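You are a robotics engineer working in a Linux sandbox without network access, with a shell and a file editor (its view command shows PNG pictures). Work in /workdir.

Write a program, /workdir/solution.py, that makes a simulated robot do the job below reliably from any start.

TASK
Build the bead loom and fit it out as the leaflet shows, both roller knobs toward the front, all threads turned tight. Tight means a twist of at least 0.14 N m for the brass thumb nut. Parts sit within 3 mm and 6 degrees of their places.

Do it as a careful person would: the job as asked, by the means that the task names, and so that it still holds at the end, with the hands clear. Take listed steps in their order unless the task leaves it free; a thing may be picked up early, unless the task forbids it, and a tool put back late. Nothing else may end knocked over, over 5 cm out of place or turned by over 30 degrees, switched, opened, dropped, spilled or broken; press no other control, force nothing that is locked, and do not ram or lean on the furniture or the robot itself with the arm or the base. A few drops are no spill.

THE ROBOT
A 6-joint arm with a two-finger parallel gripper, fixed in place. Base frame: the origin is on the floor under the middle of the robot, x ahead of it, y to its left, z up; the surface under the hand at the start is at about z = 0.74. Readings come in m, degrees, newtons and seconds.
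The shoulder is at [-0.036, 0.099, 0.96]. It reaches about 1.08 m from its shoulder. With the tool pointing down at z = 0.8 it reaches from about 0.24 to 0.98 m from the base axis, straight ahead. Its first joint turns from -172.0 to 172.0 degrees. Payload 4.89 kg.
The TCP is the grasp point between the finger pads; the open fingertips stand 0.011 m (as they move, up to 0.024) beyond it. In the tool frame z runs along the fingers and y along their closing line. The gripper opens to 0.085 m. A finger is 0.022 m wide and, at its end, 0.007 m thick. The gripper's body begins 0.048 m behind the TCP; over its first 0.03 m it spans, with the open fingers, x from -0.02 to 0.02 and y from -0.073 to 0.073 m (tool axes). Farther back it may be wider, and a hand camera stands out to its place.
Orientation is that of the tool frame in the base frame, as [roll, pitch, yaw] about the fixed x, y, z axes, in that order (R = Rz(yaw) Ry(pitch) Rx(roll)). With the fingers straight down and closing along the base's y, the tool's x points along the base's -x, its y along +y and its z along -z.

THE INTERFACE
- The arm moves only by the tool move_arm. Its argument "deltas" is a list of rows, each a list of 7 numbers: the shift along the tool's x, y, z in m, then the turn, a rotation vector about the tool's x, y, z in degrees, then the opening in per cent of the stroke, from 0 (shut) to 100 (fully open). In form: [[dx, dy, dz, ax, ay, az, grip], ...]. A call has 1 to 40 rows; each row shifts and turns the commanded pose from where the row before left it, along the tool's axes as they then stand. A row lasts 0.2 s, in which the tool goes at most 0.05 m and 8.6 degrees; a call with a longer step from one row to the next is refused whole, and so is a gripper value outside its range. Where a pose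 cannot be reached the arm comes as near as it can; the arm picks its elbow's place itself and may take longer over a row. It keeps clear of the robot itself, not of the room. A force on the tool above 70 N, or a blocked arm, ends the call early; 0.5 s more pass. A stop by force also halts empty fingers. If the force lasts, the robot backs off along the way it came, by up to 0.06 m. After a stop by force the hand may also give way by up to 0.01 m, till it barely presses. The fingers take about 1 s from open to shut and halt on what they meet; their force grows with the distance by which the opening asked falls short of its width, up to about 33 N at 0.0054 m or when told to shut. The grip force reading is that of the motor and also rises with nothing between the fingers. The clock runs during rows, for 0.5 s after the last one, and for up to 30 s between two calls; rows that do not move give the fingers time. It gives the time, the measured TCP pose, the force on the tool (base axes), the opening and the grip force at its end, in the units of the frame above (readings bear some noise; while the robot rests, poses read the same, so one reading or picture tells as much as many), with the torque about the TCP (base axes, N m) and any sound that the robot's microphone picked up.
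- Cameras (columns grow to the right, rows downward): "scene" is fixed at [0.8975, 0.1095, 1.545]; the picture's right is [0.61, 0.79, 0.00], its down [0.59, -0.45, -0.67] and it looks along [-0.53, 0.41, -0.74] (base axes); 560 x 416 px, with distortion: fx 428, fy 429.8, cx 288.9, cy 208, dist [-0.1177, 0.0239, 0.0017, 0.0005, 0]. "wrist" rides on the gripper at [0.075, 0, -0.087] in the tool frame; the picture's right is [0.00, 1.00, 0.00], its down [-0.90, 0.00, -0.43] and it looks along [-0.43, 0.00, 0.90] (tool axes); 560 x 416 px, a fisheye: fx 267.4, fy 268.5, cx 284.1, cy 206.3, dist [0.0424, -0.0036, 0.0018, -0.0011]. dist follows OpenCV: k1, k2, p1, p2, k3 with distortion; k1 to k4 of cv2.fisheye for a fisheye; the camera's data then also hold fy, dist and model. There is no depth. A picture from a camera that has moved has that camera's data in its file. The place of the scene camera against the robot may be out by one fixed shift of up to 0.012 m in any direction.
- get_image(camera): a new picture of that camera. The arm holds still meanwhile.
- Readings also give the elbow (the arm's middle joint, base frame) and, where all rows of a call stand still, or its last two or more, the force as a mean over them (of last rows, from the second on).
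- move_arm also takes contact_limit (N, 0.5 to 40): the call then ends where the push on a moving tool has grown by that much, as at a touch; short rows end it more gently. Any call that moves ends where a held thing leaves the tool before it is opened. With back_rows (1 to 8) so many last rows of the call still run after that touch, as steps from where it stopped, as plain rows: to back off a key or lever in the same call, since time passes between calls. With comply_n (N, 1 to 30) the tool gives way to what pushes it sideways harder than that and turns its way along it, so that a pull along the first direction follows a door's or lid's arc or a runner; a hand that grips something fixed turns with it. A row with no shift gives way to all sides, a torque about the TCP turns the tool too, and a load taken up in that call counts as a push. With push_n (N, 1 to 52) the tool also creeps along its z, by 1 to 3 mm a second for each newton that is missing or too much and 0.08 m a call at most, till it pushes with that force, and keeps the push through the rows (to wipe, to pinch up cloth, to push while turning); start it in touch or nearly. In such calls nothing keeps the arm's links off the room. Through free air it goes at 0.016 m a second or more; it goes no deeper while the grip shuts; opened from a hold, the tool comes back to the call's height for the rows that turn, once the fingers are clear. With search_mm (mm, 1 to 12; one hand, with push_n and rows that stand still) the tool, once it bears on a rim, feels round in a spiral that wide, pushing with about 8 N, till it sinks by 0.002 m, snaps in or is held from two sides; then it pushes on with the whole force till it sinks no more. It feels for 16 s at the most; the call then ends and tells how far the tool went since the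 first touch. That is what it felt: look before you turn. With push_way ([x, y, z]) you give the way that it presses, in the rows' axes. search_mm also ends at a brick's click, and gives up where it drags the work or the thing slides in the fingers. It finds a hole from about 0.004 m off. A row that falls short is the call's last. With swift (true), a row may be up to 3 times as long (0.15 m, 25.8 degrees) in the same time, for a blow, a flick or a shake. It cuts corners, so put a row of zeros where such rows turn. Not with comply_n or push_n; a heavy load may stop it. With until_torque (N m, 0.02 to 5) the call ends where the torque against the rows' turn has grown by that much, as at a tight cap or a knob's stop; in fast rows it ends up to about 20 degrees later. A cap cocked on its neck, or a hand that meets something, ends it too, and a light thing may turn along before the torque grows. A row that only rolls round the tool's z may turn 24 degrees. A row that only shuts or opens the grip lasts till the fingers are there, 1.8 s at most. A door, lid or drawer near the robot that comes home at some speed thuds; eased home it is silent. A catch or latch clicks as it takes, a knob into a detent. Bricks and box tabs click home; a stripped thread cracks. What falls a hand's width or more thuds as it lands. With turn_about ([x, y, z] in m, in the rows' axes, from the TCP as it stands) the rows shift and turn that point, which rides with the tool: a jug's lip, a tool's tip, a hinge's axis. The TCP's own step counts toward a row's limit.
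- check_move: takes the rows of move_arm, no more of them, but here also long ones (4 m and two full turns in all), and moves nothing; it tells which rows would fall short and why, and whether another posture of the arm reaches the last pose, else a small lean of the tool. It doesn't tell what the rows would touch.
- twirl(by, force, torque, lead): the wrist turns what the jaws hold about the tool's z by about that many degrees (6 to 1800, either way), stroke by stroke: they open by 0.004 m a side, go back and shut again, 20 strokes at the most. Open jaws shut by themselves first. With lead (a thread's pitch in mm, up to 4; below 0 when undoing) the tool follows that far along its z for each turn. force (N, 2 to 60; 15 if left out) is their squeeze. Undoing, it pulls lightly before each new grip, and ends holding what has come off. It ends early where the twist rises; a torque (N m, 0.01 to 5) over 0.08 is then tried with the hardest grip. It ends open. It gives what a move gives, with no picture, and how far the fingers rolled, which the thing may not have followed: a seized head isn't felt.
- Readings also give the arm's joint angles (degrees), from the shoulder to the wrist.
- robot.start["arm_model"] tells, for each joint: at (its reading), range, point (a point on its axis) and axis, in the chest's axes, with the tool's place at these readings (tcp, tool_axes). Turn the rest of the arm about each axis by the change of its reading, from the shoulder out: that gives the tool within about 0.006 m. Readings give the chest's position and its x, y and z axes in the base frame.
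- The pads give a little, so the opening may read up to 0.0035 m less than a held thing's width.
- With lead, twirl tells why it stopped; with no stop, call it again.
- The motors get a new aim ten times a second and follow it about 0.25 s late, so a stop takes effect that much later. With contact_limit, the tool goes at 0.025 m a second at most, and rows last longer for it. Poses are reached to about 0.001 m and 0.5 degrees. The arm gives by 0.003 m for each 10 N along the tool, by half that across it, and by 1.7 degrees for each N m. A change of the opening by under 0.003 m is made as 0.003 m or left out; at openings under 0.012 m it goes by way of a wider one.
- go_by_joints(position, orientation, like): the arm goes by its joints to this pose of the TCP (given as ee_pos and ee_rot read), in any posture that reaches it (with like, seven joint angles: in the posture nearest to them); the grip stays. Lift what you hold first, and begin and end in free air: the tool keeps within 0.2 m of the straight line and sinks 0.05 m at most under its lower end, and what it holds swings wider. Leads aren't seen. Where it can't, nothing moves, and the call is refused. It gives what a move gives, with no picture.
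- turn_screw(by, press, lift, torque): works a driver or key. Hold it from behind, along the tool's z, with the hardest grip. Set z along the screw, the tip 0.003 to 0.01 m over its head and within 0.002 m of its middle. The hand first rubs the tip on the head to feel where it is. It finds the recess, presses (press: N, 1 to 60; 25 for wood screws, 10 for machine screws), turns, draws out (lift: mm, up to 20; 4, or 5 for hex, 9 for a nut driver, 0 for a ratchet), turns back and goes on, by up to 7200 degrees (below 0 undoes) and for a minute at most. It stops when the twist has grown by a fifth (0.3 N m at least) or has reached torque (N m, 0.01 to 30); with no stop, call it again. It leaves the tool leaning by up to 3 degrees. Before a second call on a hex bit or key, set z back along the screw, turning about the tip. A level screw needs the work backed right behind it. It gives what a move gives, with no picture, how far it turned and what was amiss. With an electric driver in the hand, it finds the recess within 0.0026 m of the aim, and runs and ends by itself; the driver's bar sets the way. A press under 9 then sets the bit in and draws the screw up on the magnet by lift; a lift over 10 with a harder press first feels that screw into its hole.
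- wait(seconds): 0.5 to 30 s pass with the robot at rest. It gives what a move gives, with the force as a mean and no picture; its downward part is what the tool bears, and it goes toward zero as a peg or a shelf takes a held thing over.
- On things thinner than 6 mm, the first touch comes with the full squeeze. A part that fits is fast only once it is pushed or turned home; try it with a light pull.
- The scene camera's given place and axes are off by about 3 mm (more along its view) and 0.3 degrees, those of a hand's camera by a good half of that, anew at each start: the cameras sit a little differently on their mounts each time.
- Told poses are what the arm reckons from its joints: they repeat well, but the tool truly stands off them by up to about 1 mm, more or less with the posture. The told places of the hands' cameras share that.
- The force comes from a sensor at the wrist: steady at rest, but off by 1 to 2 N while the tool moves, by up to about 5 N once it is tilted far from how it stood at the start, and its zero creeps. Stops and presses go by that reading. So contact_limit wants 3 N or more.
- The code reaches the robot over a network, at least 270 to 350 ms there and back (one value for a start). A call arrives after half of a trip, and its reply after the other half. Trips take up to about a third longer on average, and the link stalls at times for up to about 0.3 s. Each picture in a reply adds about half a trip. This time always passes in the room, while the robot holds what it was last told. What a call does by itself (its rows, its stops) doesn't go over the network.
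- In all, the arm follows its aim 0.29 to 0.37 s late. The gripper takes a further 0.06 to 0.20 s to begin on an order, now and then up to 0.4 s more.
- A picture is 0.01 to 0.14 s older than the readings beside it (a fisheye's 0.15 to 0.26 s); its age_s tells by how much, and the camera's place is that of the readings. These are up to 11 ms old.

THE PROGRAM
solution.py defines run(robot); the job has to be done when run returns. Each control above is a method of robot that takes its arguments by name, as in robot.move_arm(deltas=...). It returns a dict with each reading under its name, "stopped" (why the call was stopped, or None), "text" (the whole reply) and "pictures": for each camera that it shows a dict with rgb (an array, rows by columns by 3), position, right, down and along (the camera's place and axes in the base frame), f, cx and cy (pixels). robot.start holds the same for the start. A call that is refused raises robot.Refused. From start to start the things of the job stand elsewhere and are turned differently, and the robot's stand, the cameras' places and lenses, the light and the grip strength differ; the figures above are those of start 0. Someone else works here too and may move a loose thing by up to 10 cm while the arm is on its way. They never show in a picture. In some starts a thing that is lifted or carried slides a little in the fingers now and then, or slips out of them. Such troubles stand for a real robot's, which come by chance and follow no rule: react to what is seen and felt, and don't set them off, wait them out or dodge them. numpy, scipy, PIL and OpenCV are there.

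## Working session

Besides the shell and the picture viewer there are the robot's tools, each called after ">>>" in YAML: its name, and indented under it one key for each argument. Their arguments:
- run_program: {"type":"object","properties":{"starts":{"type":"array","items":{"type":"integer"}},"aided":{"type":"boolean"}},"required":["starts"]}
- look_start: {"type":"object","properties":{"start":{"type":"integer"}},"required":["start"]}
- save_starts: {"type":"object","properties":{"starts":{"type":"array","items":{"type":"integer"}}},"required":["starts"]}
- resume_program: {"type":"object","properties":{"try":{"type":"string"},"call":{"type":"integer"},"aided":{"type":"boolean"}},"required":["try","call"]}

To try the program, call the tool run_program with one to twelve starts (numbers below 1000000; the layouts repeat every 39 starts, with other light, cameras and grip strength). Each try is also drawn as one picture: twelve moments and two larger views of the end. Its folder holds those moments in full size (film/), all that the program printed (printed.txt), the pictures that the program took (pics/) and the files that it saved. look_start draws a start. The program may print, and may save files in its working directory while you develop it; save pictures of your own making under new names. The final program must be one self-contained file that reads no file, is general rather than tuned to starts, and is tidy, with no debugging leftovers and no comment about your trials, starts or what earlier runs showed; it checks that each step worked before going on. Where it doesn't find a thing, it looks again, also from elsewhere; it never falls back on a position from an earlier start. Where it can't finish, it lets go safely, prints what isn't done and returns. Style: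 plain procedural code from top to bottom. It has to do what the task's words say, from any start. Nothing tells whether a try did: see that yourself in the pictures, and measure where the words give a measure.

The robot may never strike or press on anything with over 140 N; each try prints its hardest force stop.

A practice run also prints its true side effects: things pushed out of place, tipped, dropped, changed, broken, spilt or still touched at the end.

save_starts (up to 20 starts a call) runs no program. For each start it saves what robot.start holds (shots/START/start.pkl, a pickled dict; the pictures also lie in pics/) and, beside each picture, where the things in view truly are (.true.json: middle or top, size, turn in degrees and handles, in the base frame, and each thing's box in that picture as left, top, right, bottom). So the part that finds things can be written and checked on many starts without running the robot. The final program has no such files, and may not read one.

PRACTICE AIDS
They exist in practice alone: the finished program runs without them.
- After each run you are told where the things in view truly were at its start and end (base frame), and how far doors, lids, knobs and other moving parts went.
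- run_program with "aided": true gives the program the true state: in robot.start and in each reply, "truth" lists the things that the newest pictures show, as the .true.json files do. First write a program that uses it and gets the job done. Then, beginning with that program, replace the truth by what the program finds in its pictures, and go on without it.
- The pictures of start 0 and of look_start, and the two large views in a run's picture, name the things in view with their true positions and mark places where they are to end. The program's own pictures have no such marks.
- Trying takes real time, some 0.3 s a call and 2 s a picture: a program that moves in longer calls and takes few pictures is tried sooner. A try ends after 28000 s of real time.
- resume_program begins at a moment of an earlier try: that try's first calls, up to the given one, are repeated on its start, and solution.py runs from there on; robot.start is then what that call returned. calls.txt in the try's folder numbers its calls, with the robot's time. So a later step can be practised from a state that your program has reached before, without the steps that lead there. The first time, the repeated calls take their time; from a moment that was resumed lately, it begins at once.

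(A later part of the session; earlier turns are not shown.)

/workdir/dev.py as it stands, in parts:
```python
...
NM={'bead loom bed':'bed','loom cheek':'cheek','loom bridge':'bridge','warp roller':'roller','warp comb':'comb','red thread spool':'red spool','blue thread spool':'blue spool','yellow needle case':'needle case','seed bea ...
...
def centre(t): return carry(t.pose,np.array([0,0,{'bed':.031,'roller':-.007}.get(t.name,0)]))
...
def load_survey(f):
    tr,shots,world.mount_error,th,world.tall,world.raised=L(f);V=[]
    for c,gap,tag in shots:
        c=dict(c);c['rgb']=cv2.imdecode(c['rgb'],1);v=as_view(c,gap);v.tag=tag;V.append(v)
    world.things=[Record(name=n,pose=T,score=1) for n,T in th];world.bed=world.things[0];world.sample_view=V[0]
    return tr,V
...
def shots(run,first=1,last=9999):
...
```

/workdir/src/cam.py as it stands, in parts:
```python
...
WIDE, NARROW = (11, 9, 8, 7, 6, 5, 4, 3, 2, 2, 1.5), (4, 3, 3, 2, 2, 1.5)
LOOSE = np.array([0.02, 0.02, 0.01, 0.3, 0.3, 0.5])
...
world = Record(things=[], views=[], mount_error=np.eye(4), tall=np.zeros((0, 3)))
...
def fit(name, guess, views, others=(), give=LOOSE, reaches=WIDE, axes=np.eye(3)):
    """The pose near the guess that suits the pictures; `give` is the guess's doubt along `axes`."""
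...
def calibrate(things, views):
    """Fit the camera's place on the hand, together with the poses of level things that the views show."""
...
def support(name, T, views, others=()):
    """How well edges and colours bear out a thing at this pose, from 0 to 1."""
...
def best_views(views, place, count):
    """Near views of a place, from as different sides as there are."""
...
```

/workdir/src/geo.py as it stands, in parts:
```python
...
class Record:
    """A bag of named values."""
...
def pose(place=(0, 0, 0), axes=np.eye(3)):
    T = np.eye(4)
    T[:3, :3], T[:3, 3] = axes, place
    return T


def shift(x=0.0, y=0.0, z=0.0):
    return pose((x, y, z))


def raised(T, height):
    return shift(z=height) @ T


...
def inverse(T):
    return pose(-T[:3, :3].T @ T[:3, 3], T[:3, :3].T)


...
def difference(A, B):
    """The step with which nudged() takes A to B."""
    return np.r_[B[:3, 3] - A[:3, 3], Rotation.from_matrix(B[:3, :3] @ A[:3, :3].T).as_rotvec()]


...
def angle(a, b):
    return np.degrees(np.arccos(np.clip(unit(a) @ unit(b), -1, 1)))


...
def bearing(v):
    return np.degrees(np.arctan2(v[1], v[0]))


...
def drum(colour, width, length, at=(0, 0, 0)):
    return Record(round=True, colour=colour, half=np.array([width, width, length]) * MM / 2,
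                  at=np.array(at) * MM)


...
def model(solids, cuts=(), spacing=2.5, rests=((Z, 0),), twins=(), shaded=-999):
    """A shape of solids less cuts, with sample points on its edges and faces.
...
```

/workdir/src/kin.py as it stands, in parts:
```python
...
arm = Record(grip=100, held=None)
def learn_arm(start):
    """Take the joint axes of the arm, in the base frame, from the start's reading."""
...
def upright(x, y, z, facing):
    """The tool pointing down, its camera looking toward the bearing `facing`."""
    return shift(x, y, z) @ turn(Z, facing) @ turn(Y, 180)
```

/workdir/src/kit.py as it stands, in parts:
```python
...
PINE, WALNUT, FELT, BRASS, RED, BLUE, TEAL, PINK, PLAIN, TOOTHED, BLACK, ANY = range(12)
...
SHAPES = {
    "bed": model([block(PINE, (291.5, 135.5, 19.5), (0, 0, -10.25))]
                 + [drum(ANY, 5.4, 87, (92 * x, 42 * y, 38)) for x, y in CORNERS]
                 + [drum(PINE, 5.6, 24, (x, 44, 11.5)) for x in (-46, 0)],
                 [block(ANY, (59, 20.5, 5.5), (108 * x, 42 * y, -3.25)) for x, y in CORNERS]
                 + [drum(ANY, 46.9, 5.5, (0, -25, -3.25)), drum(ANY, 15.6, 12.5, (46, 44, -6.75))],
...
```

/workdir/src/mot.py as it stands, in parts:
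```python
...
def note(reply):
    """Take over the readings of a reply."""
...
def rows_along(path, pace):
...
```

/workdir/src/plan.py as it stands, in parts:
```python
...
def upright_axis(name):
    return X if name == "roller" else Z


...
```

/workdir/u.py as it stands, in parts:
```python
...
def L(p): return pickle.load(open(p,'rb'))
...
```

View /workdir/v/a.png

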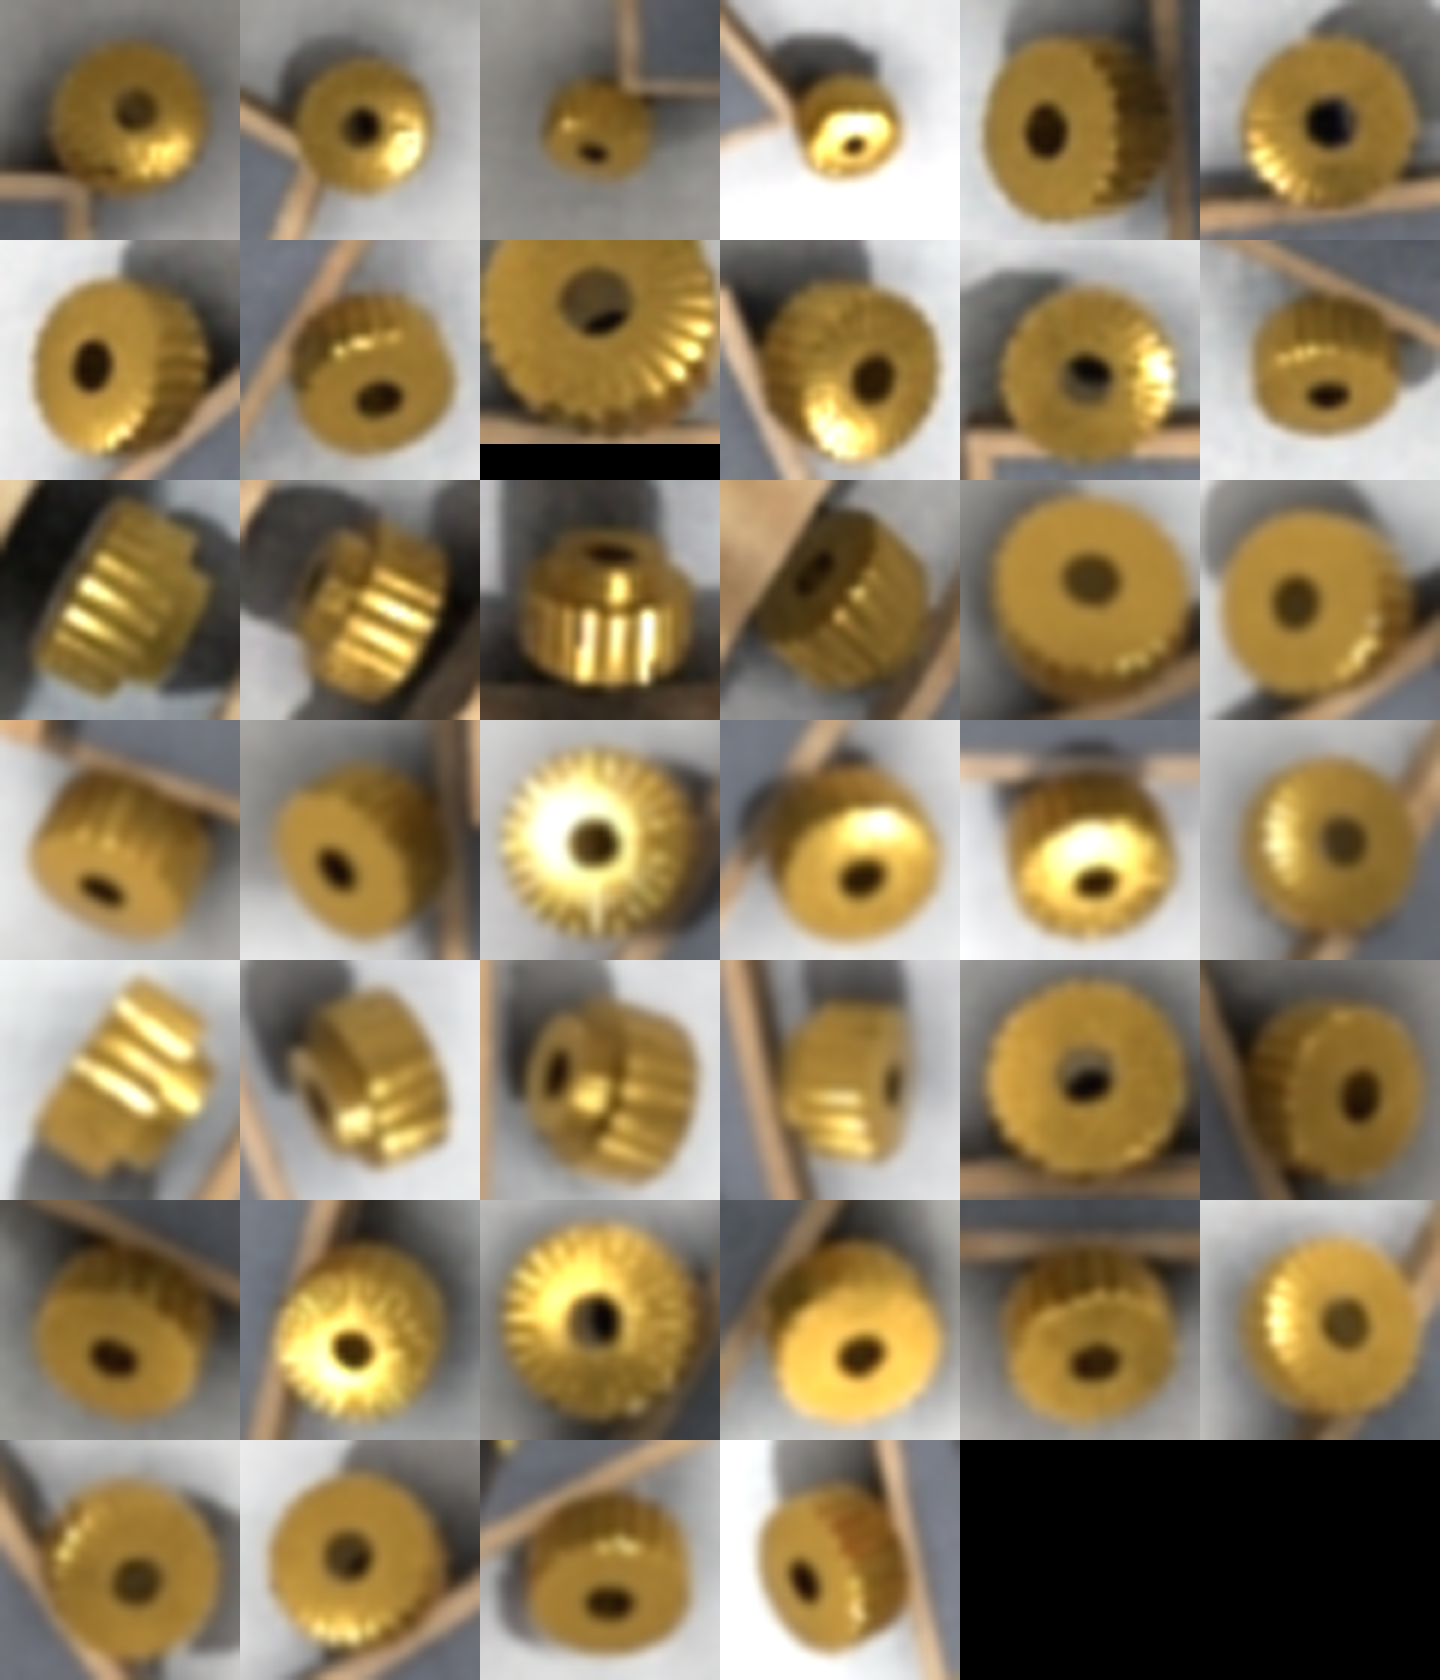

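```bash
cd /workdir; cat t18.py; cat ed.py; cat t15.py
```

```text
from t17 import *
cal=L('texcal.pkl');D=[]
def level_pose(t):
    T=t.pose;k=np.abs(T[2,:3]).argmax();up=T[:3,k]*np.sign(T[2,k]);sh=SHAPES[t.name]
    if t.name=='roller': up=unit(Z-T[2,2]*T[:3,2])
    if angle(up,Z)>3 or (k<2 and sh.solids[0].round and t.name!='roller'): return None
    T=pose(T[:3,3],swing(up,Z)[:3,:3]@T[:3,:3])
    half={'bed':20,'tray':4,'comb block':4,'cheek':[28.5,9,31.5][k],'bridge':6,'roller':12,'comb':[3,24,11][k],'tin':13,'needle case':30,'nut':7}.get(t.name,18)*MM
    lv=np.array([0.74,0.748,0.75]);foot=T[2,3]-half-0.0012*(t.name not in('bed','tray'));T[2,3]=lv[np.abs(lv-foot).argmin()]+half
    return T if np.abs(lv-foot).min()<0.002 else None
for run in cal:
    V,th=dataset(run);remount(cal[run],V);V=[v for v in V if v.tool[2,3]<1]
    if run.startswith('013'):
        pass
    for t in th:
        if t.name in HOLDERS.values(): continue
        T=level_pose(t)
        if T is not None: D.append([t.name,T,best_views(V,T[:3,3],10 if t.name=='bed' else 6),[o for o in th if o is not t]])
    for v in V: v.maps=None
def groups(sh):
    G={}
    for i,p in enumerate(sh.solids+sh.cuts): G.setdefault((p.round,*np.round(p.half*1e5),*np.round(np.abs(p.at[:2])*1e5),np.round(p.at[2]*1e5),i>=len(sh.solids)),[]).append(p)
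    return list(G.values())
for name in sys.argv[1:] or SHAPES:
    items=[d for d in D if d[0]==name]
    if not items: continue
    sh=SHAPES[name];G=groups(sh);n=6*len(G);x=np.zeros(n)
    for reach in (4,3,2.5,2,1.5,1.5):
        H=np.eye(n)/0.001**2;g=-x/0.001**2;back=[];cnt=np.zeros(len(G))
        for d in items:
            rows=[]
            for v in d[2]:
                P,Tg=visible_edges(name,d[1],v,d[3])
                if not len(P): continue
                B=np.zeros((len(P),3,n));done=np.zeros(len(P),bool)
                for j,ps in list(enumerate(G))[::-1]:
                    for p in ps:
                        on=(np.abs(depth_outside(p,P))<1e-6)&~done;u=(P-p.at)/p.half
                        e=(np.abs(np.abs(u)-1)<1e-4)
                        on&=(np.abs(np.hypot(u[:,0],u[:,1])-1)<1e-4) if p.round else e.sum(1)>=2
                        done|=on;cnt[j]+=on.sum()
                        B[on,0,6*j]=u[on,0]/2;B[on,1,6*j+(0 if p.round else 1)]=u[on,1]/2
                        B[on,2,6*j+2]=(1+u[on,2])/2;B[on,2,6*j+3]=(1-u[on,2])/2
                        B[on,0,6*j+4]=np.sign(p.at[0]);B[on,1,6*j+5]=np.sign(p.at[1])
                pts,sl,off=edge_equations(name,d[1],v,(P+B@x,Tg),reach)
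                A=np.c_[sl[:,:2],np.cross(pts-d[1][:3,3],sl)[:,2],np.einsum('nk,nkj->nj',sl@d[1][:3,:3],B),off];rows.append(A)
            A=np.vstack(rows);N=A.T@A;Pi=np.linalg.inv(N[:3,:3]+np.diag([1e4,1e4,100]));S=N[3:,3:]-N[3:,:3]@Pi@N[:3,3:]
            H+=S[:-1,:-1];g+=S[:-1,-1];back.append((Pi,N))
        dx=np.linalg.solve(H,g);x+=dx
        for d,(Pi,N) in zip(items,back):
            s=Pi@(N[:3,-1]-N[:3,3:-1]@dx);d[1]=nudged(d[1],np.r_[s[:2],0,0,0,s[2]])
    print(name,len(items));sd=np.sqrt(np.diag(np.linalg.inv(H)))*1e3
    for j,ps in enumerate(G):
        p=ps[0];now=np.r_[2*p.half[:2],p.at[2]+p.half[2],p.at[2]-p.half[2],np.abs(p.at[:2])]*1e3
        print('   ','drum' if p.round else 'block',' '.join(f'{l} {a:.1f}{b*1e3:+.2f}' for l,a,b,s in zip(['wx','wy','top','bot','x','y'],now,x[6*j:6*j+6],sd[6*j:6*j+6]) if s<0.5))
def sub(f,a,b,n=1):
    s=open(f'/workdir/src/{f}.py').read();assert s.count(a)>=1,(f,a);assert n==0 or s.count(a)==n,(f,a,s.count(a));open(f'/workdir/src/{f}.py','w').write(s.replace(a,b))
def fn(f,name,new):
    """replace a top-level function"""
    import re
    s=open(f'/workdir/src/{f}.py').read();i=s.index(f'def {name}(');m=re.search(r'\n\n\n(?=\S)',s[i:]);j=i+m.start() if m else len(s.rstrip('\n'))
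    open(f'/workdir/src/{f}.py','w').write(s[:i]+new.strip('\n')+s[j:] if new.strip() else s[:i].rstrip('\n')+s[j:])
from dev import *
for f in sys.argv[1:]:
    load_scene(f);print(f)
    for s in SEATS: s.part=None
    for s in SEATS:
        c=[t for t in world.things if t.name==s.name and not getattr(t,'done',0)]
        if not c: print('  missing',s.name); t=Record(name=s.name,pose=None);world.things.append(t)
        else:
            t=c[0];t0=time.time();tilt=angle(t.pose[:3,:3]@upright_axis(t.name),Z);r=np.hypot(t.pose[0,3]-.06,t.pose[1,3])
            for fn in (plan_seating,plan_righting,plan_turning):
                p=fn(t,s)
                if p: break
            if p is None: print('  **',t.name,round(tilt),round(r,2),'none',round(time.time()-t0,1))
            else:
                a,b=t.pose@p.grasp,p.goal@p.grasp
                if fn is not plan_seating or p.merit<3.5 or os.environ.get('V'): print('  ',fn.__name__[5:],t.name,'tilt',round(tilt),'r',round(r,2),'merit',round(p.merit,2),'w',p.width,'slack',p.slack,'lean',round(angle(a[:3,2],-Z)),round(angle(b[:3,2],-Z)),'g',p.grasp[:3,3]*1e3,'->',p.goal[:3,3],round(time.time()-t0,1))
        t.pose=seat_pose(s);t.done=1;s.part=t
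```

```bash
cd /workdir; cat > t23.py <<'E'
from dev import *
import dev
items=[]
for f in sorted(glob.glob('runs/01[01]_start*')):
    if not os.path.exists(f+'/things.pkl'): continue
    tr,V=load_survey(f+'/survey.pkl');th=[Record(name=n,pose=T,score=s) for n,T,s in L(f+'/things.pkl')]
    world.things=[t for t in th]
    calibrate([th[0]],V[-0:][:14])
    for t in th:
        if t.name=='nut': items.append((t.pose,best_views(V,t.pose[:3,3],5),[o for o in th if o is not t]))
H=[]
for run,ps in (('014_start19',(52,55)),('014_start27',(43,46))):
    S=shots(run,ps[0],ps[1]);H+=[S[p] for p in ps]
def mk(w,top,bot,cw,cb,hole): SHAPES['nut']=model([drum(BRASS,w,top-bot,(0,0,(top+bot)/2)),drum(BRASS,cw,bot-cb,(0,0,(bot+cb)/2))],[drum(ANY,hole,top-cb,(0,0,(top+cb)/2))],2,[(Z,0),(X,180)],[X])
def ev(p,show=False):
    mk(*p);sc=[];fr=[]
    for T,V,o in items:
        c=[fit('nut',T@tw,V,o,LOOSE,NARROW) for tw in ([np.eye(4)] if T[2,2]>.7 else SHAPES['nut'].twins)];s=[support('nut',P,V,o) for P in c];sc.append(max(s))
        if show: P=c[np.argmax(s)];print(np.round(s,2),round(angle(P[:3,2],Z)),P[2,3].round(4))
    for v in H:
        T=fit('nut',v.held.pose,[v],[],np.array([0.004, 0.0003, 0.004, 0.005, 0.15, 0.005]),WIDE,v.tool[:3,:3]);fr.append(np.r_[difference(v.hold,inverse(v.tool)@T)[[0,2,4]]*1e3,support('nut',T,[v])])
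    print(p,np.mean(sc).round(3),np.mean([s for s,i in zip(sc,items) if i[0][2,2]<.7]).round(3),np.mean(fr,0),flush=True)
for p in [(21.2,6.6,-3,14,-7,5.8),(21.2,7,-3,14,-7,5.8),(21.2,6.6,-2.4,14,-7,5.8),(21.2,6.6,-3.4,14,-7,5.8),(21.6,6.6,-3,14,-7,5.8),(20.8,6.6,-3,14,-7,5.8),(21.2,6.6,-3,15,-7,5.8),(21.2,6.6,-3,13,-7,5.8),(21.2,6.6,-3,14,-6.5,5.8),(21.2,6.6,-3,14,-7,5.3),(21.2,6.6,-3,14,-7,6.3)]: ev(p)
ev((21.2,6.6,-3,14,-7,5.8),1)
E
python3 t23.py
```

```text
(21.2, 6.6, -3, 14, -7, 5.8) 0.697 0.584 [  2.095   -2.5716 121.7203   0.5993]
(21.2, 7, -3, 14, -7, 5.8) 0.69 0.567 [  1.2919  -1.1546 110.0316   0.6029]
(21.2, 6.6, -2.4, 14, -7, 5.8) 0.696 0.552 [  3.552   -4.3317 142.554    0.5839]
(21.2, 6.6, -3.4, 14, -7, 5.8) 0.691 0.577 [  1.2405  -1.5391 109.8073   0.603 ]
(21.6, 6.6, -3, 14, -7, 5.8) 0.68 0.582 [  1.39    -1.5788 130.4178   0.5829]
(20.8, 6.6, -3, 14, -7, 5.8) 0.686 0.589 [  2.8467  -3.6335 111.9736   0.6078]
(21.2, 6.6, -3, 15, -7, 5.8) 0.696 0.572 [  2.1604  -2.6492 123.3252   0.599 ]
(21.2, 6.6, -3, 13, -7, 5.8) 0.696 0.575 [  2.095   -2.5716 121.7203   0.5993]
(21.2, 6.6, -3, 14, -6.5, 5.8) 0.697 0.58 [  2.095   -2.5716 121.7203   0.5993]
(21.2, 6.6, -3, 14, -7, 5.3) 0.691 0.581 [  2.1473  -2.6596 123.7374   0.5385]
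(21.2, 6.6, -3, 14, -7, 6.3) 0.69 0.583 [  1.8816  -2.2454 119.3683   0.6252]
[0.75] 1 0.7561
[0.73] 3 0.7561
[0.71] 4 0.7554
[0.65] 16 0.7493
[0.74] 1 0.7561
[0.72] 2 0.7562
[0.74] 3 0.7561
[0.57] 3 0.7444
[0.78] 15 0.75
[0.66] 18 0.75
[0.71] 2 0.7563
[0.58 0.36] 89 0.7511
[0.72] 14 0.7494
[0.63] 18 0.75
[0.65] 1 0.7555
[0.59 0.31] 90 0.7522
[0.74] 14 0.7499
[0.74] 14 0.7502
[0.71] 15 0.7493
[0.64] 3 0.7555
[0.74] 2 0.7559
[0.75] 2 0.7557
[0.73] 2 0.7559
[0.74] 2 0.7556
(21.2, 6.6, -3, 14, -7, 5.8) 0.697 0.584 [  2.095   -2.5716 121.7203   0.5993]
```

```bash
cd /workdir; cat > t24.py <<'E'
from dev import *
for run in ['013_start15','013_start27','014_start7','014_start15','014_start19','014_start27']:
    try: S=shots(run)
    except Exception as e: print(run,e);continue
    for p,v in S.items():
        if v.held and v.truth:
            c=[x for x in v.truth if NM.get(x['name'])==v.held.name]
            if not c: continue
            x=min(c,key=lambda x:np.linalg.norm(centre(v.held)-x['centre']))
            d=(np.array(x['centre'])-centre(v.held))@v.tool[:3,:3]*1e3
            if np.linalg.norm(d)<30: print(run,p,v.held.name,d.round(1),'tilt',x.get('tilt'),round(angle(v.held.pose[:3,:3]@upright_axis(v.held.name),Z)),'yaw',x['yaw'],round(bearing(v.held.pose[:3,0])))
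E
python3 t24.py; grep -h -A1 "hold " runs/014_start*/log.txt | grep -v "^--" | cut -c22-110 | paste - - | head -40
```

```text
013_start15 32 tin [-1.2 -0.7  1.4] tilt 0 0 yaw -25.0 0
013_start15 34 tin [ 1.4 -0.5  0.4] tilt 0 0 yaw -23.0 2
013_start15 37 needle case [1.  0.4 0.9] tilt 1 0 yaw -121.0 32
013_start27 31 tin [-0.4  0.2  1.2] tilt 1 0 yaw -62.0 -100
013_start27 34 needle case [0.4 0.1 0.5] tilt 0 0 yaw 11.0 -100
013_start27 37 blue spool [-0.2 -0.1  4.5] tilt 1 0 yaw -161.0 -100
014_start7 31 cheek [0.2 0.2 2.9] tilt 0 0 yaw 0.0 0
014_start7 57 cheek [-0.8 -0.8  0.5] tilt 0 0 yaw -7.0 -7
014_start7 58 cheek [-0.6  0.  -0.3] tilt 1 0 yaw 0.0 0
014_start7 84 cheek [-0.3  0.1  0.5] tilt 0 0 yaw -7.0 -7
014_start15 30 cheek [ 0.2  0.5 -0.5] tilt 0 1 yaw 2.0 2
014_start15 33 cheek [-0.2 -0.5 -0.8] tilt 0 0 yaw 2.0 2
014_start15 36 roller [-0.1 -0.6  0.6] tilt 2 0 yaw 2.0 166
014_start15 37 roller [-0.7  0.5 -0.3] tilt 2 0 yaw 131.0 133
014_start15 47 roller [ 0.4 -1.1 -0.4] tilt 7 0 yaw 1.0 -118
014_start15 50 bridge [ 1.1 -0.4  0. ] tilt 0 0 yaw 1.0 1
014_start15 74 comb [ 0.3 -0.3 -0.9] tilt 2 0 yaw 2.0 2
014_start15 75 comb [ 1.1 -0.  -0.6] tilt 3 0 yaw 40.0 40
014_start19 29 cheek [ 0.7 -0.3  0.1] tilt 0 0 yaw -45.0 -45
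014_start19 32 cheek [0.4 0.7 0.4] tilt 0 0 yaw -46.0 -45
014_start19 33 cheek [0.  0.2 0.1] tilt 0 0 yaw 0.0 0
014_start19 43 cheek [0.2 0.2 0.3] tilt 0 0 yaw -45.0 -45
014_start19 46 roller [-1.5 -0.1  0. ] tilt 2 0 yaw -45.0 82
014_start19 49 bridge [-0.6  0.1  0.5] tilt 0 0 yaw -45.0 -45
014_start19 62 comb [-0.5  0.1  0.6] tilt 1 0 yaw 135.0 -45
014_start27 31 cheek [ 0.1  0.6 -0.1] tilt 0 0 yaw -100.0 -100
014_start27 34 cheek [-0.6  0.4 -0.5] tilt 0 0 yaw -100.0 -100
014_start27 37 roller [-1.4 -0.4  0.2] tilt 2 0 yaw -100.0 159
014_start27 40 bridge [ 0.3  0.6 -0. ] tilt 0 0 yaw -101.0 -101
] hold cheek 0.42 [-0.3 -0.2 -0.  -3.  -6.4 -1.2]	]      free 0.42 [-0.3 -0.1 -0.2 -2.9 -9.8 -1.2]
] hold cheek 0.62 [-0.2 -0.2  0.1  4.7 -0.6 -1.1]	]      free 0.64 [-0.5 -0.2  0.7  4.4  3.6 -0.9]
] hold roller 0.45 [-0.3  0.3  0.1 -0.   4.3  0.6]	]      free 0.51 [ -1.7   0.2   3.    0.1 -40.1  -1.6]
] hold roller 0.44 [-0.1 -0.3  0.1  0.   1.  -0.5]	]      free 0.53 [ -1.1  -0.4   2.6   0.1 -44.1  -1.2]
7] hold roller 0.46 [-0.4 -0.1  0.2 -0.  -2.8  1.3]	7]      free 0.51 [ -1.3   0.1   2.1  -0.2 -32.1   5.2]
0] hold bridge 0.61 [ 0.1 -0.2 -0.1 -0.8  2.   1.4]	0]      free 0.61 [ 0.2 -0.2 -0.3 -0.8  3.9  1.5]
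3] hold nut 0.32 [0.1 0.1 0.  0.  0.4 0. ]	3]      free 0.47 [ -3.2   0.1   4.4   0.2 -56.7   0. ]
4] hold nut 0.44 [ 0.2 -0.   0.1  0.1 -2.4  0. ]	4]      free 0.52 [ -1.2  -0.1   2.    0.2 -33.2   0. ]
4] hold nut 0.21 [ 0.7  0.1  0.   0.1 -1.7  0. ]	4]      free 0.25 [ -3.2   0.1   6.5   0.1 -15.2   0. ]
7] hold nut 0.36 [-0.4  0.   0.  -0.   3.   0. ]	7]      free 0.54 [ -4.1  -0.1   4.7  -0.1 -37.4  -0. ]
4] hold comb 0.48 [-0.4 -0.1 -0.1  0.2  0.  -0.5]	4]      free 0.51 [ 0.7 -0.1 -2.4  0.1 28.2 -0.4]
5] hold comb 0.49 [-0.5 -0.2 -0.   0.3  2.  -1.5]	5]      free 0.49 [-0.4 -0.2 -0.   0.3  6.7 -1.5]
] hold cheek 0.63 [ 0.2  0.2  0.2 -2.1 -2.4  1.4]	]      free 0.65 [-0.1  0.1  0.9 -2.2  0.6  1.8]
] hold cheek 0.61 [ 0.2  0.2  0.2 -2.  -2.7  1.9]	]      free 0.63 [-0.1  0.2  0.9 -2.4 -1.   3. ]
] hold cheek 0.65 [-0.  -0.   0.  -1.5 -0.3  1.7]	]      free 0.65 [-0.1 -0.   0.3 -1.5  0.9  2. ]
3] hold cheek 0.62 [-0.5  0.   0.1 -0.7 -1.5  0.7]	3]      free 0.64 [-0.7  0.   0.7 -0.6  1.4  0.4]
6] hold roller 0.45 [-0.5  0.1  0.2 -0.  -6.7  0.3]	6]      free 0.53 [ -1.7   0.4   2.4  -0.2 -37.2   6.5]
9] hold bridge 0.61 [ 0.   0.1 -0.1 -1.3 -0.5  1.6]	9]      free 0.62 [ 0.   0.1 -0.2 -1.3 -0.7  1.5]
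2] hold nut 0.35 [ 0.1  0.   0.  -0.1  0.3  0. ]	2]      free 0.54 [-3.9 -0.   4.9 -0.   9.6  0. ]
5] hold nut 0.41 [-0.2  0.   0.   0.1  0.5  0. ]	5]      free 0.58 [-3.9  0.1  4.4  0.1 23.3 -0. ]
2] hold comb 0.53 [ 0.1  0.1 -0.  -0.3  1.4  0.7]	2]      free 0.59 [ 0.6  0.1 -1.3 -0.4 56.9  0.8]
] hold cheek 0.45 [ 0.1  0.  -0.1  2.1 -8.2  0.7]	]      free 0.46 [  0.3   0.   -0.5   2.5 -12.6   0.5]
] hold cheek 0.48 [-0.4  0.  -0.   3.7 -8.3  1.1]	]      free 0.49 [ -0.3   0.   -0.2   3.6 -12.1   1. ]
] hold roller 0.42 [-1.1  0.   0.1 -0.  -9.   2.1]	]      free 0.51 [ -2.5   0.2   2.3  -0.3 -39.5   7.3]
0] hold bridge 0.6 [ 0.2  0.  -0.1  1.2 -2.2  3.4]	0]      free 0.6 [ 0.2  0.1 -0.3  1.4 -1.8  3.2]
3] hold nut 0.41 [-0.2 -0.1 -0.  -0.2  0.1  0. ]	3]      free 0.6 [-4.  -0.   4.5 -0.2 15.5  0. ]
6] hold nut 0.4 [-0.5 -0.   0.  -0.2  0.4  0. ]	6]      free 0.56 [-4.   0.   4.4  0.4 48.5 -0. ]
] hold cheek 0.62 [ 0.8 -0.2  0.6 -3.  -9.5 -0.1]	]      free 0.79 [-0.5 -0.   3.  -0.6  3.3  1.1]
7] hold cheek 0.54 [  0.2  -0.1  -0.    3.3 -11.5  -0.1]	7]      free 0.54 [  0.4  -0.1  -0.5   3.  -16.6  -0.3]
8] hold cheek 0.64 [-0.   0.  -0.  -0.4 -0.5  0.2]	8]      free 0.64 [ 0.   0.  -0.2 -0.4 -1.6  0.3]
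4] hold cheek 0.63 [-0.1  0.1  0.1 -1.9 -3.5  1.5]	4]      free 0.65 [-0.4  0.1  0.7 -2.5  1.2  2. ]
```

```bash
cd /workdir; sed -n 125,152p runs/014_start19/calls.txt | cut -c1-260; cat runs/014_start19/log.txt | cut -c1-200 | sed -n 12,62p
```

```text
125 350.9 s move_arm
126 353.7 s move_arm
127 355.2 s move_arm
128 357.4 s move_arm
129 357.8 s get_image
130 365.7 s move_arm
131 366.1 s get_image
132 369.6 s move_arm
133 371.5 s move_arm
134 373.6 s move_arm
135 381.1 s move_arm
136 381.4 s get_image
137 383.3 s move_arm
138 388.9 s move_arm
139 390.4 s move_arm
140 392.7 s move_arm
141 393.1 s get_image
142 403.8 s move_arm
143 405.5 s move_arm
144 405.9 s get_image
145 409.4 s move_arm
146 411.2 s move_arm
147 413.3 s move_arm
148 417.8 s move_arm
149 418.2 s get_image
150 420.0 s move_arm
151 423.7 s move_arm
152 445.1 s twirl
[ 138.5   427 #55 p27] found comb 0.67 [ 0.8413 -0.2264  0.7616] 2 0.66 [ 0.924  -0.2071  0.7591] 0
[ 138.5   427 #55 p27] CHECKPOINT 0
[ 138.5   427 #55 p27] PLAN True cheek [0.3421 0.1744 0.7796] 5.52 0.018 [-0.     -0.     30.9934] lean 0 0 [0.7705 0.0168 0.7855]
[ 173.0   502 #57 p28] pick cheek 0.59 [ 0.1 -0.2  0.   0.7 -0.3 -6.4]
[ 178.7   524 #59 p28]    gap 0.018 0.018 [ 0.2 -0.5 -0.6  5.7 -0.9  0.4]
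[ 185.6   580 #62 p29] hold cheek 0.63 [ 0.2  0.2  0.2 -2.1 -2.4  1.4]
[ 185.6   580 #62 p29]      free 0.65 [-0.1  0.1  0.9 -2.2  0.6  1.8]
[ 185.6   580 #62 p29] loom 0.69 [-0.2  1.1  0.1  0.4  0.2 -2.6]
[ 191.6   612 #64 p29]    stopped: stopped in row 15: the force on the tool changed by as much as was ask [0.2, 0.9, -0.9]
[ 191.6   612 #64 p29]    lowered [-0.3  0.  55.9  2.3 -0.8 -4.5] [0.2, 0.9, -0.9]
[ 204.0   707 #65 p29]    searched [-4.8  1.2  1.1 -1.4 -4.5  9.4] [1.9, -1.3, 1.4] stopped in row 3: it sank and bears again, or is held from two sides; the commanded pose is now the measured one
[ 205.8   720 #66 p29]    stopped: stopped in row 5: the force on the tool changed by as much as was aske [0.4, 0.2, 0.5]
[ 205.8   720 #66 p29]    lowered [ 0.2 -0.2  1.   1.1 -2.   7.7] [0.4, 0.2, 0.5]
[ 209.8   736 #69 p30] seated cheek 0.19 [ -0.   -0.6  -2.   50.1 -13.9  -2.9]
[ 209.8   736 #69 p30] CHECKPOINT 1
[ 209.8   736 #69 p30] PLAN True cheek [0.5342 0.2116 0.7796] 5.52 0.018 [-0.     -0.     30.9934] lean 0 0 [ 0.7104 -0.0415  0.7856]
[ 213.9   748 #71 p31] pick cheek 0.61 [-0.5 -0.3  0.   0.9  0.   3.1]
[ 219.9   767 #73 p31]    gap 0.018 0.018 [ 0.2 -0.8  0.8  1.8 -2.3  3.4]
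[ 225.5   803 #76 p32] hold cheek 0.61 [ 0.2  0.2  0.2 -2.  -2.7  1.9]
[ 225.5   803 #76 p32]      free 0.63 [-0.1  0.2  0.9 -2.4 -1.   3. ]
[ 225.5   804 #76 p32] loom 0.75 [-4.3  0.5 -0.   0.2  0.6  4.4]
[ 225.5   804 #76 p32] SETBACK the bed is not where it was
[ 233.1   837 #80 p33] hold cheek 0.65 [-0.  -0.   0.  -1.5 -0.3  1.7]
[ 233.1   837 #80 p33]      free 0.65 [-0.1 -0.   0.3 -1.5  0.9  2. ]
[ 237.5   856 #81 p33]    stopped: stopped in row 14: the force on the tool changed by as much as was ask [0.4, -0.7, 1.3]
[ 237.5   856 #81 p33]    down [ 0.3 -0.2  0.2  3.6 -0.3 -0.1]
[ 263.4   918 #94 p37] review loom 0.73 [-4.5  0.4 -0.   0.1 -0.   5.6]
[ 282.1   965 #102 p41] PLAN True cheek [0.5443 0.2688 0.7795] 5.52 0.018 [-0.     -0.     30.9934] lean 0 0 [ 0.7065 -0.0408  0.7856]
[ 287.7   980 #104 p42] pick cheek 0.49 [ 0.6  0.4 -0.  -0.2  0.9 -4.4]
[ 293.5   998 #106 p42]    gap 0.018 0.018 [-0.1 -0.2 -0.4 -1.6  2.6 -0.8]
[ 299.2  1030 #109 p43] hold cheek 0.62 [-0.5  0.   0.1 -0.7 -1.5  0.7]
[ 299.2  1030 #109 p43]      free 0.64 [-0.7  0.   0.7 -0.6  1.4  0.4]
[ 299.2  1030 #109 p43] loom 0.73 [ 0.3  0.6  0.   0.2  0.5 -0.9]
[ 308.9  1073 #111 p43]    stopped: stopped in row 32: the force on the tool changed by as much as was ask [0.8, 0.8, 0.9]
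[ 308.9  1073 #111 p43]    lowered [ 0.2  0.1  4.7 -0.3 -0.8 -1.4] [0.8, 0.8, 0.9]
[ 316.9  1126 #112 p43]    searched [ 0.1 -2.5  0.8  0.9  7.9  2.1] [-0.5, -1.1, 2.6] stopped in row 3: it sank and bears again, or is held from two sides; the commanded pose is now the measured one
[ 320.8  1138 #115 p44] seated cheek 0.37 [ -0.3  -1.6   0.6  17.4  -2.3 -10.2]
[ 320.8  1138 #115 p44] CHECKPOINT 2
[ 320.8  1138 #115 p44] PLAN True roller [ 0.7657 -0.1397  0.7601] 4.09 0.024 [13.2314  0.      0.    ] lean 0 0 [ 0.7456 -0.0198  0.8048]
[ 334.3  1163 #118 p45] pick roller 0.47 [ 0.4  0.  -0.  -1.1  1.1 -4.7]
[ 339.7  1174 #120 p45]    gap 0.0236 0.024 [-0.5  0.6  0.9 -2.9  2.9  1.3]
[ 344.4  1189 #123 p46] hold roller 0.45 [-0.5  0.1  0.2 -0.  -6.7  0.3]
[ 344.4  1189 #123 p46]      free 0.53 [ -1.7   0.4   2.4  -0.2 -37.2   6.5]
[ 344.4  1189 #123 p46]      free 0.53 [ -1.7   0.4   2.5   0.3 -38.    6.6]
[ 344.4  1189 #123 p46] loom 0.59 [ 0.1 -2.7  0.1 -0.7 -0.4  2.5]
[ 344.4  1189 #123 p46]    host 0.06 [-0.2  0.1 -0.   0.   0.  -0.1]
[ 344.4  1189 #123 p46]    host 0.39 [-0.1 -1.   0.   0.   0.  -1.1]
[ 350.9  1209 #125 p46]    stopped: stopped in row 18: the force on the tool changed by as much as was ask [0.5, 0.4, 0.4]
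[ 350.9  1209 #125 p46]    lowered [ 0.1 -1.   4.4  1.8  2.9 -3.6] [0.5, 0.4, 0.4]
[ 353.7  1222 #126 p46]    searched [ -0.1  -0.8  -1.9 -14.3  11.5  -2. ] [0.1, -0.5, 2.1] stopped in row 3: it sank and bears again, or is held from two sides; the commanded pose is now the measured 
[ 357.4  1234 #129 p47] seated roller 0.55 [ -0.3   0.2  -0.9 -17.6  17.6   2.1]
```

```bash
cd /workdir; cp solution.py solution_014.py; cat src/geo.py src/kit.py src/cam.py src/kin.py src/mot.py src/devlog.py > solution.py; cat >> solution.py <<'E'

def run(robot):
    arm.robot = robot
    learn_arm(robot.start); note(robot.start)
    np.set_printoptions(precision=2, suppress=True)
    cmd = [arm.pose.copy()]
    def go(tag, goal, pace=0.045, **k):
        keep = arm.pose; arm.pose = cmd[0]
        rows = rows_along([goal], pace)
        r = note(robot.move_arm(deltas=rows, **k)); cmd[0] = goal
        print(tag, difference(goal, arm.pose) * 1e3, r['stopped'], r['contact_force'], round(r['time'], 1))
    for spot in ((0.65, 0.1), (0.5, 0.45)):
        T = upright(*spot, 0.97, 30)
        go('far', T)
        go('same', T); go('same', T)
        for k in range(1, 5): go('x+0.3', shift(0.0003 * k) @ T)
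        for k in range(3, -2, -1): go('x-0.3', shift(0.0003 * k) @ T)
        for k in range(1, 4): go('y+0.4', shift(0, 0.0004 * k) @ T)
        for k in range(2, -2, -1): go('y-0.4', shift(0, 0.0004 * k) @ T)
        go('back', T)
        for h in (0.002, 0.01, 0.03, 0.06): go('down', raised(T, -h), 0.005, contact_limit=4)
        go('up', T)
        go('down', raised(T, -0.01), 0.005)
        for d in (0.005, -0.005):
            go('x', shift(d) @ T); go('back', T); go('y', shift(0, d) @ T); go('back', T)
E
python3 -m py_compile solution.py
```

```text
(no output)
```

>>> run_program:
  starts: [19]

```text
start 19: the program ran to its end; ended at 95 s after 68 calls; force stops 0; side effects: none; picture: runs/015_start19/film.png
truly, at the start (base frame, m): bead loom bed middle [0.665, 0.064, 0.791], turned -45.0 degrees; loom cheek middle [0.396, 0.359, 0.779], turned 36.0 degrees; loom cheek middle [0.451, 0.41, 0.779], turned 25.0 degrees; loom cheek middle [0.534, 0.211, 0.779], turned -86.0 degrees; loom cheek middle [0.342, 0.174, 0.779], turned -98.0 degrees; warp roller middle [0.761, -0.145, 0.76], turned -45.0 degrees; loom bridge middle [0.395, 0.254, 0.754], turned 132.0 degrees; warp comb middle [0.841, -0.226, 0.761], turned -45.0 degrees; warp roller middle [0.801, -0.185, 0.76], turned -45.0 degrees; loom bridge middle [0.441, 0.177, 0.754], turned -45.0 degrees; warp comb middle [0.924, -0.207, 0.759], turned 79.0 degrees; red thread spool middle [0.866, -0.025, 0.766], turned -45.0 degrees; blue thread spool middle [0.929, -0.057, 0.766], turned 52.0 degrees; yellow needle case middle [0.939, -0.098, 0.778], turned -45.0 degrees; seed bead tin middle [0.967, -0.156, 0.761], turned 1.0 degrees; brass thumb nut middle [0.783,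 -0.046, 0.751], turned 47.0 degrees
truly, at the end (base frame, m): bead loom bed middle [0.665, 0.064, 0.791], turned -45.0 degrees; loom cheek middle [0.396, 0.359, 0.779], turned 36.0 degrees; loom cheek middle [0.451, 0.41, 0.779], turned 25.0 degrees; loom cheek middle [0.534, 0.211, 0.779], turned -86.0 degrees; loom cheek middle [0.342, 0.174, 0.779], turned -98.0 degrees; warp roller middle [0.761, -0.145, 0.76], turned -45.0 degrees; loom bridge middle [0.395, 0.254, 0.754], turned 132.0 degrees; warp comb middle [0.841, -0.226, 0.761], turned -45.0 degrees; warp roller middle [0.801, -0.185, 0.76], turned -45.0 degrees; loom bridge middle [0.441, 0.177, 0.754], turned -45.0 degrees; warp comb middle [0.924, -0.207, 0.759], turned 79.0 degrees; red thread spool middle [0.866, -0.025, 0.766], turned -45.0 degrees; blue thread spool middle [0.929, -0.057, 0.766], turned 52.0 degrees; yellow needle case middle [0.939, -0.098, 0.778], turned -45.0 degrees; seed bead tin middle [0.967, -0.156, 0.761], turned 1.0 degrees; brass thumb nut middle [0.783, -0.046, 0.751], turned 47.0 degrees

y [ 0.3  -0.2  -0.1  -0.64 -2.38 -1.75] None [0.3, 0.8, 0.2] 46.3
back [ 0.    0.3   0.   -1.51 -0.87 -1.75] None [0.3, 0.0, 0.2] 47.6
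far [-0.9  -0.3   0.2  -4.54 -2.61 -1.75] None [0.5, 0.1, 0.7] 50.5
same [-0.5  -0.7   0.4  -1.51 -0.87 -1.75] None [0.7, 0.2, 0.7] 51.7
same [-0.5  -0.6   0.4  -1.51 -0.87 -1.75] None [0.5, -0.1, 0.3] 53.0
x+0.3 [-0.4   0.3   0.4  -1.51 -0.87 -1.75] None [0.3, -0.4, 0.4] 54.2
x+0.3 [ 0.1  -0.3   0.6  -1.51 -0.87 -1.75] None [0.2, -0.1, 0.3] 55.6
x+0.3 [-0.2  -0.3   0.6  -1.51 -0.87 -1.75] None [0.3, 0.0, 0.5] 56.9
x+0.3 [-0.5  -0.3   0.6  -1.51 -0.87 -1.75] None [0.4, 0.0, 0.5] 58.1
x-0.3 [-0.2  -0.3   0.6  -1.51 -0.87 -1.75] None [0.8, -0.2, 0.3] 59.4
x-0.3 [ 0.1  -0.3   0.6  -1.51 -0.87 -1.75] None [0.5, 0.0, 0.4] 60.6
x-0.3 [ 0.4  -0.3   0.6  -1.51 -0.87 -1.75] None [0.0, 0.2, 0.4] 61.9
x-0.3 [-0.2   0.2   0.3  -1.51 -0.87 -1.75] None [0.4, 0.0, 0.8] 63.2
x-0.3 [-0.1  -0.5   0.4  -0.64 -2.38 -1.75] None [0.3, -0.1, 0.7] 64.5
y+0.4 [-0.4  -0.7   0.3  -1.51 -0.87 -1.75] None [0.7, -0.2, 0.3] 65.7
y+0.4 [ 0.1  -0.1   0.1  -1.51 -0.87 -1.75] None [0.3, -0.2, 0.4] 67.0
y+0.4 [ 0.1  -0.5   0.1  -1.51 -0.87 -1.75] None [0.3, 0.3, 0.5] 68.3
y-0.4 [ 0.1  -0.1   0.1  -1.51 -0.87 -1.75] None [-0.2, 0.0, 0.5] 69.5
y-0.4 [ 0.1   0.3   0.1  -1.51 -0.87 -1.75] None [0.2, 0.0, 0.2] 70.8
y-0.4 [-0.8  -0.5   0.4  -1.51 -0.87 -1.75] None [0.4, 0.3, 0.0] 72.0
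y-0.4 [-0.8   0.    0.4  -1.51 -0.87 -1.75] None [0.5, 0.3, 0.3] 73.3
back [-0.8  -0.4   0.4  -1.51 -0.87 -1.75] None [0.1, 0.1, 0.1] 74.6
down [-0.2  -0.2   0.3  -1.51 -0.87 -1.75] None [0.7, 0.1, 0.8] 75.8
down [-0.3  -0.3  -0.2  -1.51 -0.87 -1.75] None [-0.8, 0.3, 1.0] 77.3
down [-0.5  -0.3   0.1  -0.64 -2.38 -1.75] None [0.0, -0.1, 0.5] 79.4
down [-0.3  -0.2   0.5  -0.64 -2.38 -1.75] None [0.1, -0.3, 0.5] 81.8
up [-0.4  -0.5  -0.4  -0.64 -2.38 -1.75] None [0.7, 0.0, -0.4] 83.3
down [-0.1  -0.1  -0.2  -1.51 -0.87 -1.75] None [0.1, 0.5, 1.3] 85.1
x [-0.4  -0.4   0.   -1.51 -0.87 -1.75] None [0.3, 0.8, -0.2] 86.3
back [ 0.   -0.3  -0.4  -0.64 -2.38 -1.75] None [0.9, 0.0, -0.2] 87.6
y [ 0.   -0.7  -0.2  -1.51 -0.87 -1.75] None [0.2, -0.3, 0.3] 88.9
back [-0.3  -0.3  -0.4  -0.64 -2.38 -1.75] None [-0.3, 0.2, 1.0] 90.1
x [ 0.4  -0.3  -0.1  -0.64 -2.38 -1.75] None [0.9, 0.2, 0.8] 91.4
back [-0.3  -0.3  -0.4  -1.51 -0.87 -1.75] None [-0.3, 0.0, 0.6] 92.7
y [-0.2   0.   -0.3  -0.64 -2.38 -1.75] None [0.0, 1.5, 0.6] 93.9
back [-0.2  -0.4  -0.2  -1.51 -0.87 -1.75] None [1.1, 0.3, 0.1] 95.2
```

```bash
cd /workdir; cat src/geo.py src/kit.py src/cam.py src/kin.py src/mot.py src/devlog.py > solution.py; cat >> solution.py <<'E'

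def run(robot):
    arm.robot = robot
    learn_arm(robot.start); note(robot.start)
    cmd = [arm.pose.copy()]; out = []
    def go(tag, goal, pace=0.045, **k):
        arm.pose = cmd[0]
        rows = rows_along([goal], pace)
        r = note(robot.move_arm(deltas=rows, **k)); cmd[0] = goal
        out.append((tag, goal, arm.pose, robot.get_image(camera='wrist')['pictures']['wrist']))
    T = upright(0.66, 0.06, 0.89, 30)
    go('far', raised(T, 0.05)); go('down', T)
    go('same', T)
    for k in range(1, 6): go('x+0.3', shift(0.0003 * k) @ T)
    for k in range(4, -2, -1): go('x-0.3', shift(0.0003 * k) @ T)
    for k in range(1, 4): go('y+0.4', shift(0, 0.0004 * k) @ T)
    for k in range(2, -2, -1): go('y-0.4', shift(0, 0.0004 * k) @ T)
    go('back', T)
    for d in (0.005, -0.005):
        go('x', shift(d) @ T); go('back', T); go('y', shift(0, d) @ T); go('back', T); go('z', shift(z=d) @ T); go('back', T)
    _pk.dump(out, open('m.pkl', 'wb'))
E
python3 -m py_compile solution.py
```

```text
(no output)
```

>>> run_program:
  starts: [19]

```text
start 19: the program ran to its end; ended at 64 s after 68 calls; force stops 0; side effects: none; picture: runs/016_start19/film.png
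truly, at the start (base frame, m): bead loom bed middle [0.665, 0.064, 0.791], turned -45.0 degrees; loom cheek middle [0.396, 0.359, 0.779], turned 36.0 degrees; loom cheek middle [0.451, 0.41, 0.779], turned 25.0 degrees; loom cheek middle [0.534, 0.211, 0.779], turned -86.0 degrees; loom cheek middle [0.342, 0.174, 0.779], turned -98.0 degrees; warp roller middle [0.761, -0.145, 0.76], turned -45.0 degrees; loom bridge middle [0.395, 0.254, 0.754], turned 132.0 degrees; warp comb middle [0.841, -0.226, 0.761], turned -45.0 degrees; warp roller middle [0.801, -0.185, 0.76], turned -45.0 degrees; loom bridge middle [0.441, 0.177, 0.754], turned -45.0 degrees; warp comb middle [0.924, -0.207, 0.759], turned 79.0 degrees; red thread spool middle [0.866, -0.025, 0.766], turned -45.0 degrees; blue thread spool middle [0.929, -0.057, 0.766], turned 52.0 degrees; yellow needle case middle [0.939, -0.098, 0.778], turned -45.0 degrees; seed bead tin middle [0.967, -0.156, 0.761], turned 1.0 degrees; brass thumb nut middle [0.783, -0.046, 0.751], turned 47.0 degrees
truly, at the end (base frame, m): bead loom bed middle [0.665, 0.064, 0.791], turned -45.0 degrees; loom cheek middle [0.396, 0.359, 0.779], turned 36.0 degrees; loom cheek middle [0.451, 0.41, 0.779], turned 25.0 degrees; loom cheek middle [0.534, 0.211, 0.779], turned -86.0 degrees; loom cheek middle [0.342, 0.174, 0.779], turned -98.0 degrees; warp roller middle [0.761, -0.145, 0.76], turned -45.0 degrees; loom bridge middle [0.395, 0.254, 0.754], turned 132.0 degrees; warp comb middle [0.841, -0.226, 0.761], turned -45.0 degrees; warp roller middle [0.801, -0.185, 0.76], turned -45.0 degrees; loom bridge middle [0.441, 0.177, 0.754], turned -45.0 degrees; warp comb middle [0.924, -0.207, 0.759], turned 79.0 degrees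; red thread spool middle [0.866, -0.025, 0.766], turned -45.0 degrees; blue thread spool middle [0.929, -0.057, 0.766], turned 52.0 degrees; yellow needle case middle [0.939, -0.098, 0.778], turned -45.0 degrees; seed bead tin middle [0.967, -0.156, 0.761], turned 1.0 degrees; brass thumb nut middle [0.783, -0.046, 0.751], turned 47.0 degrees
```

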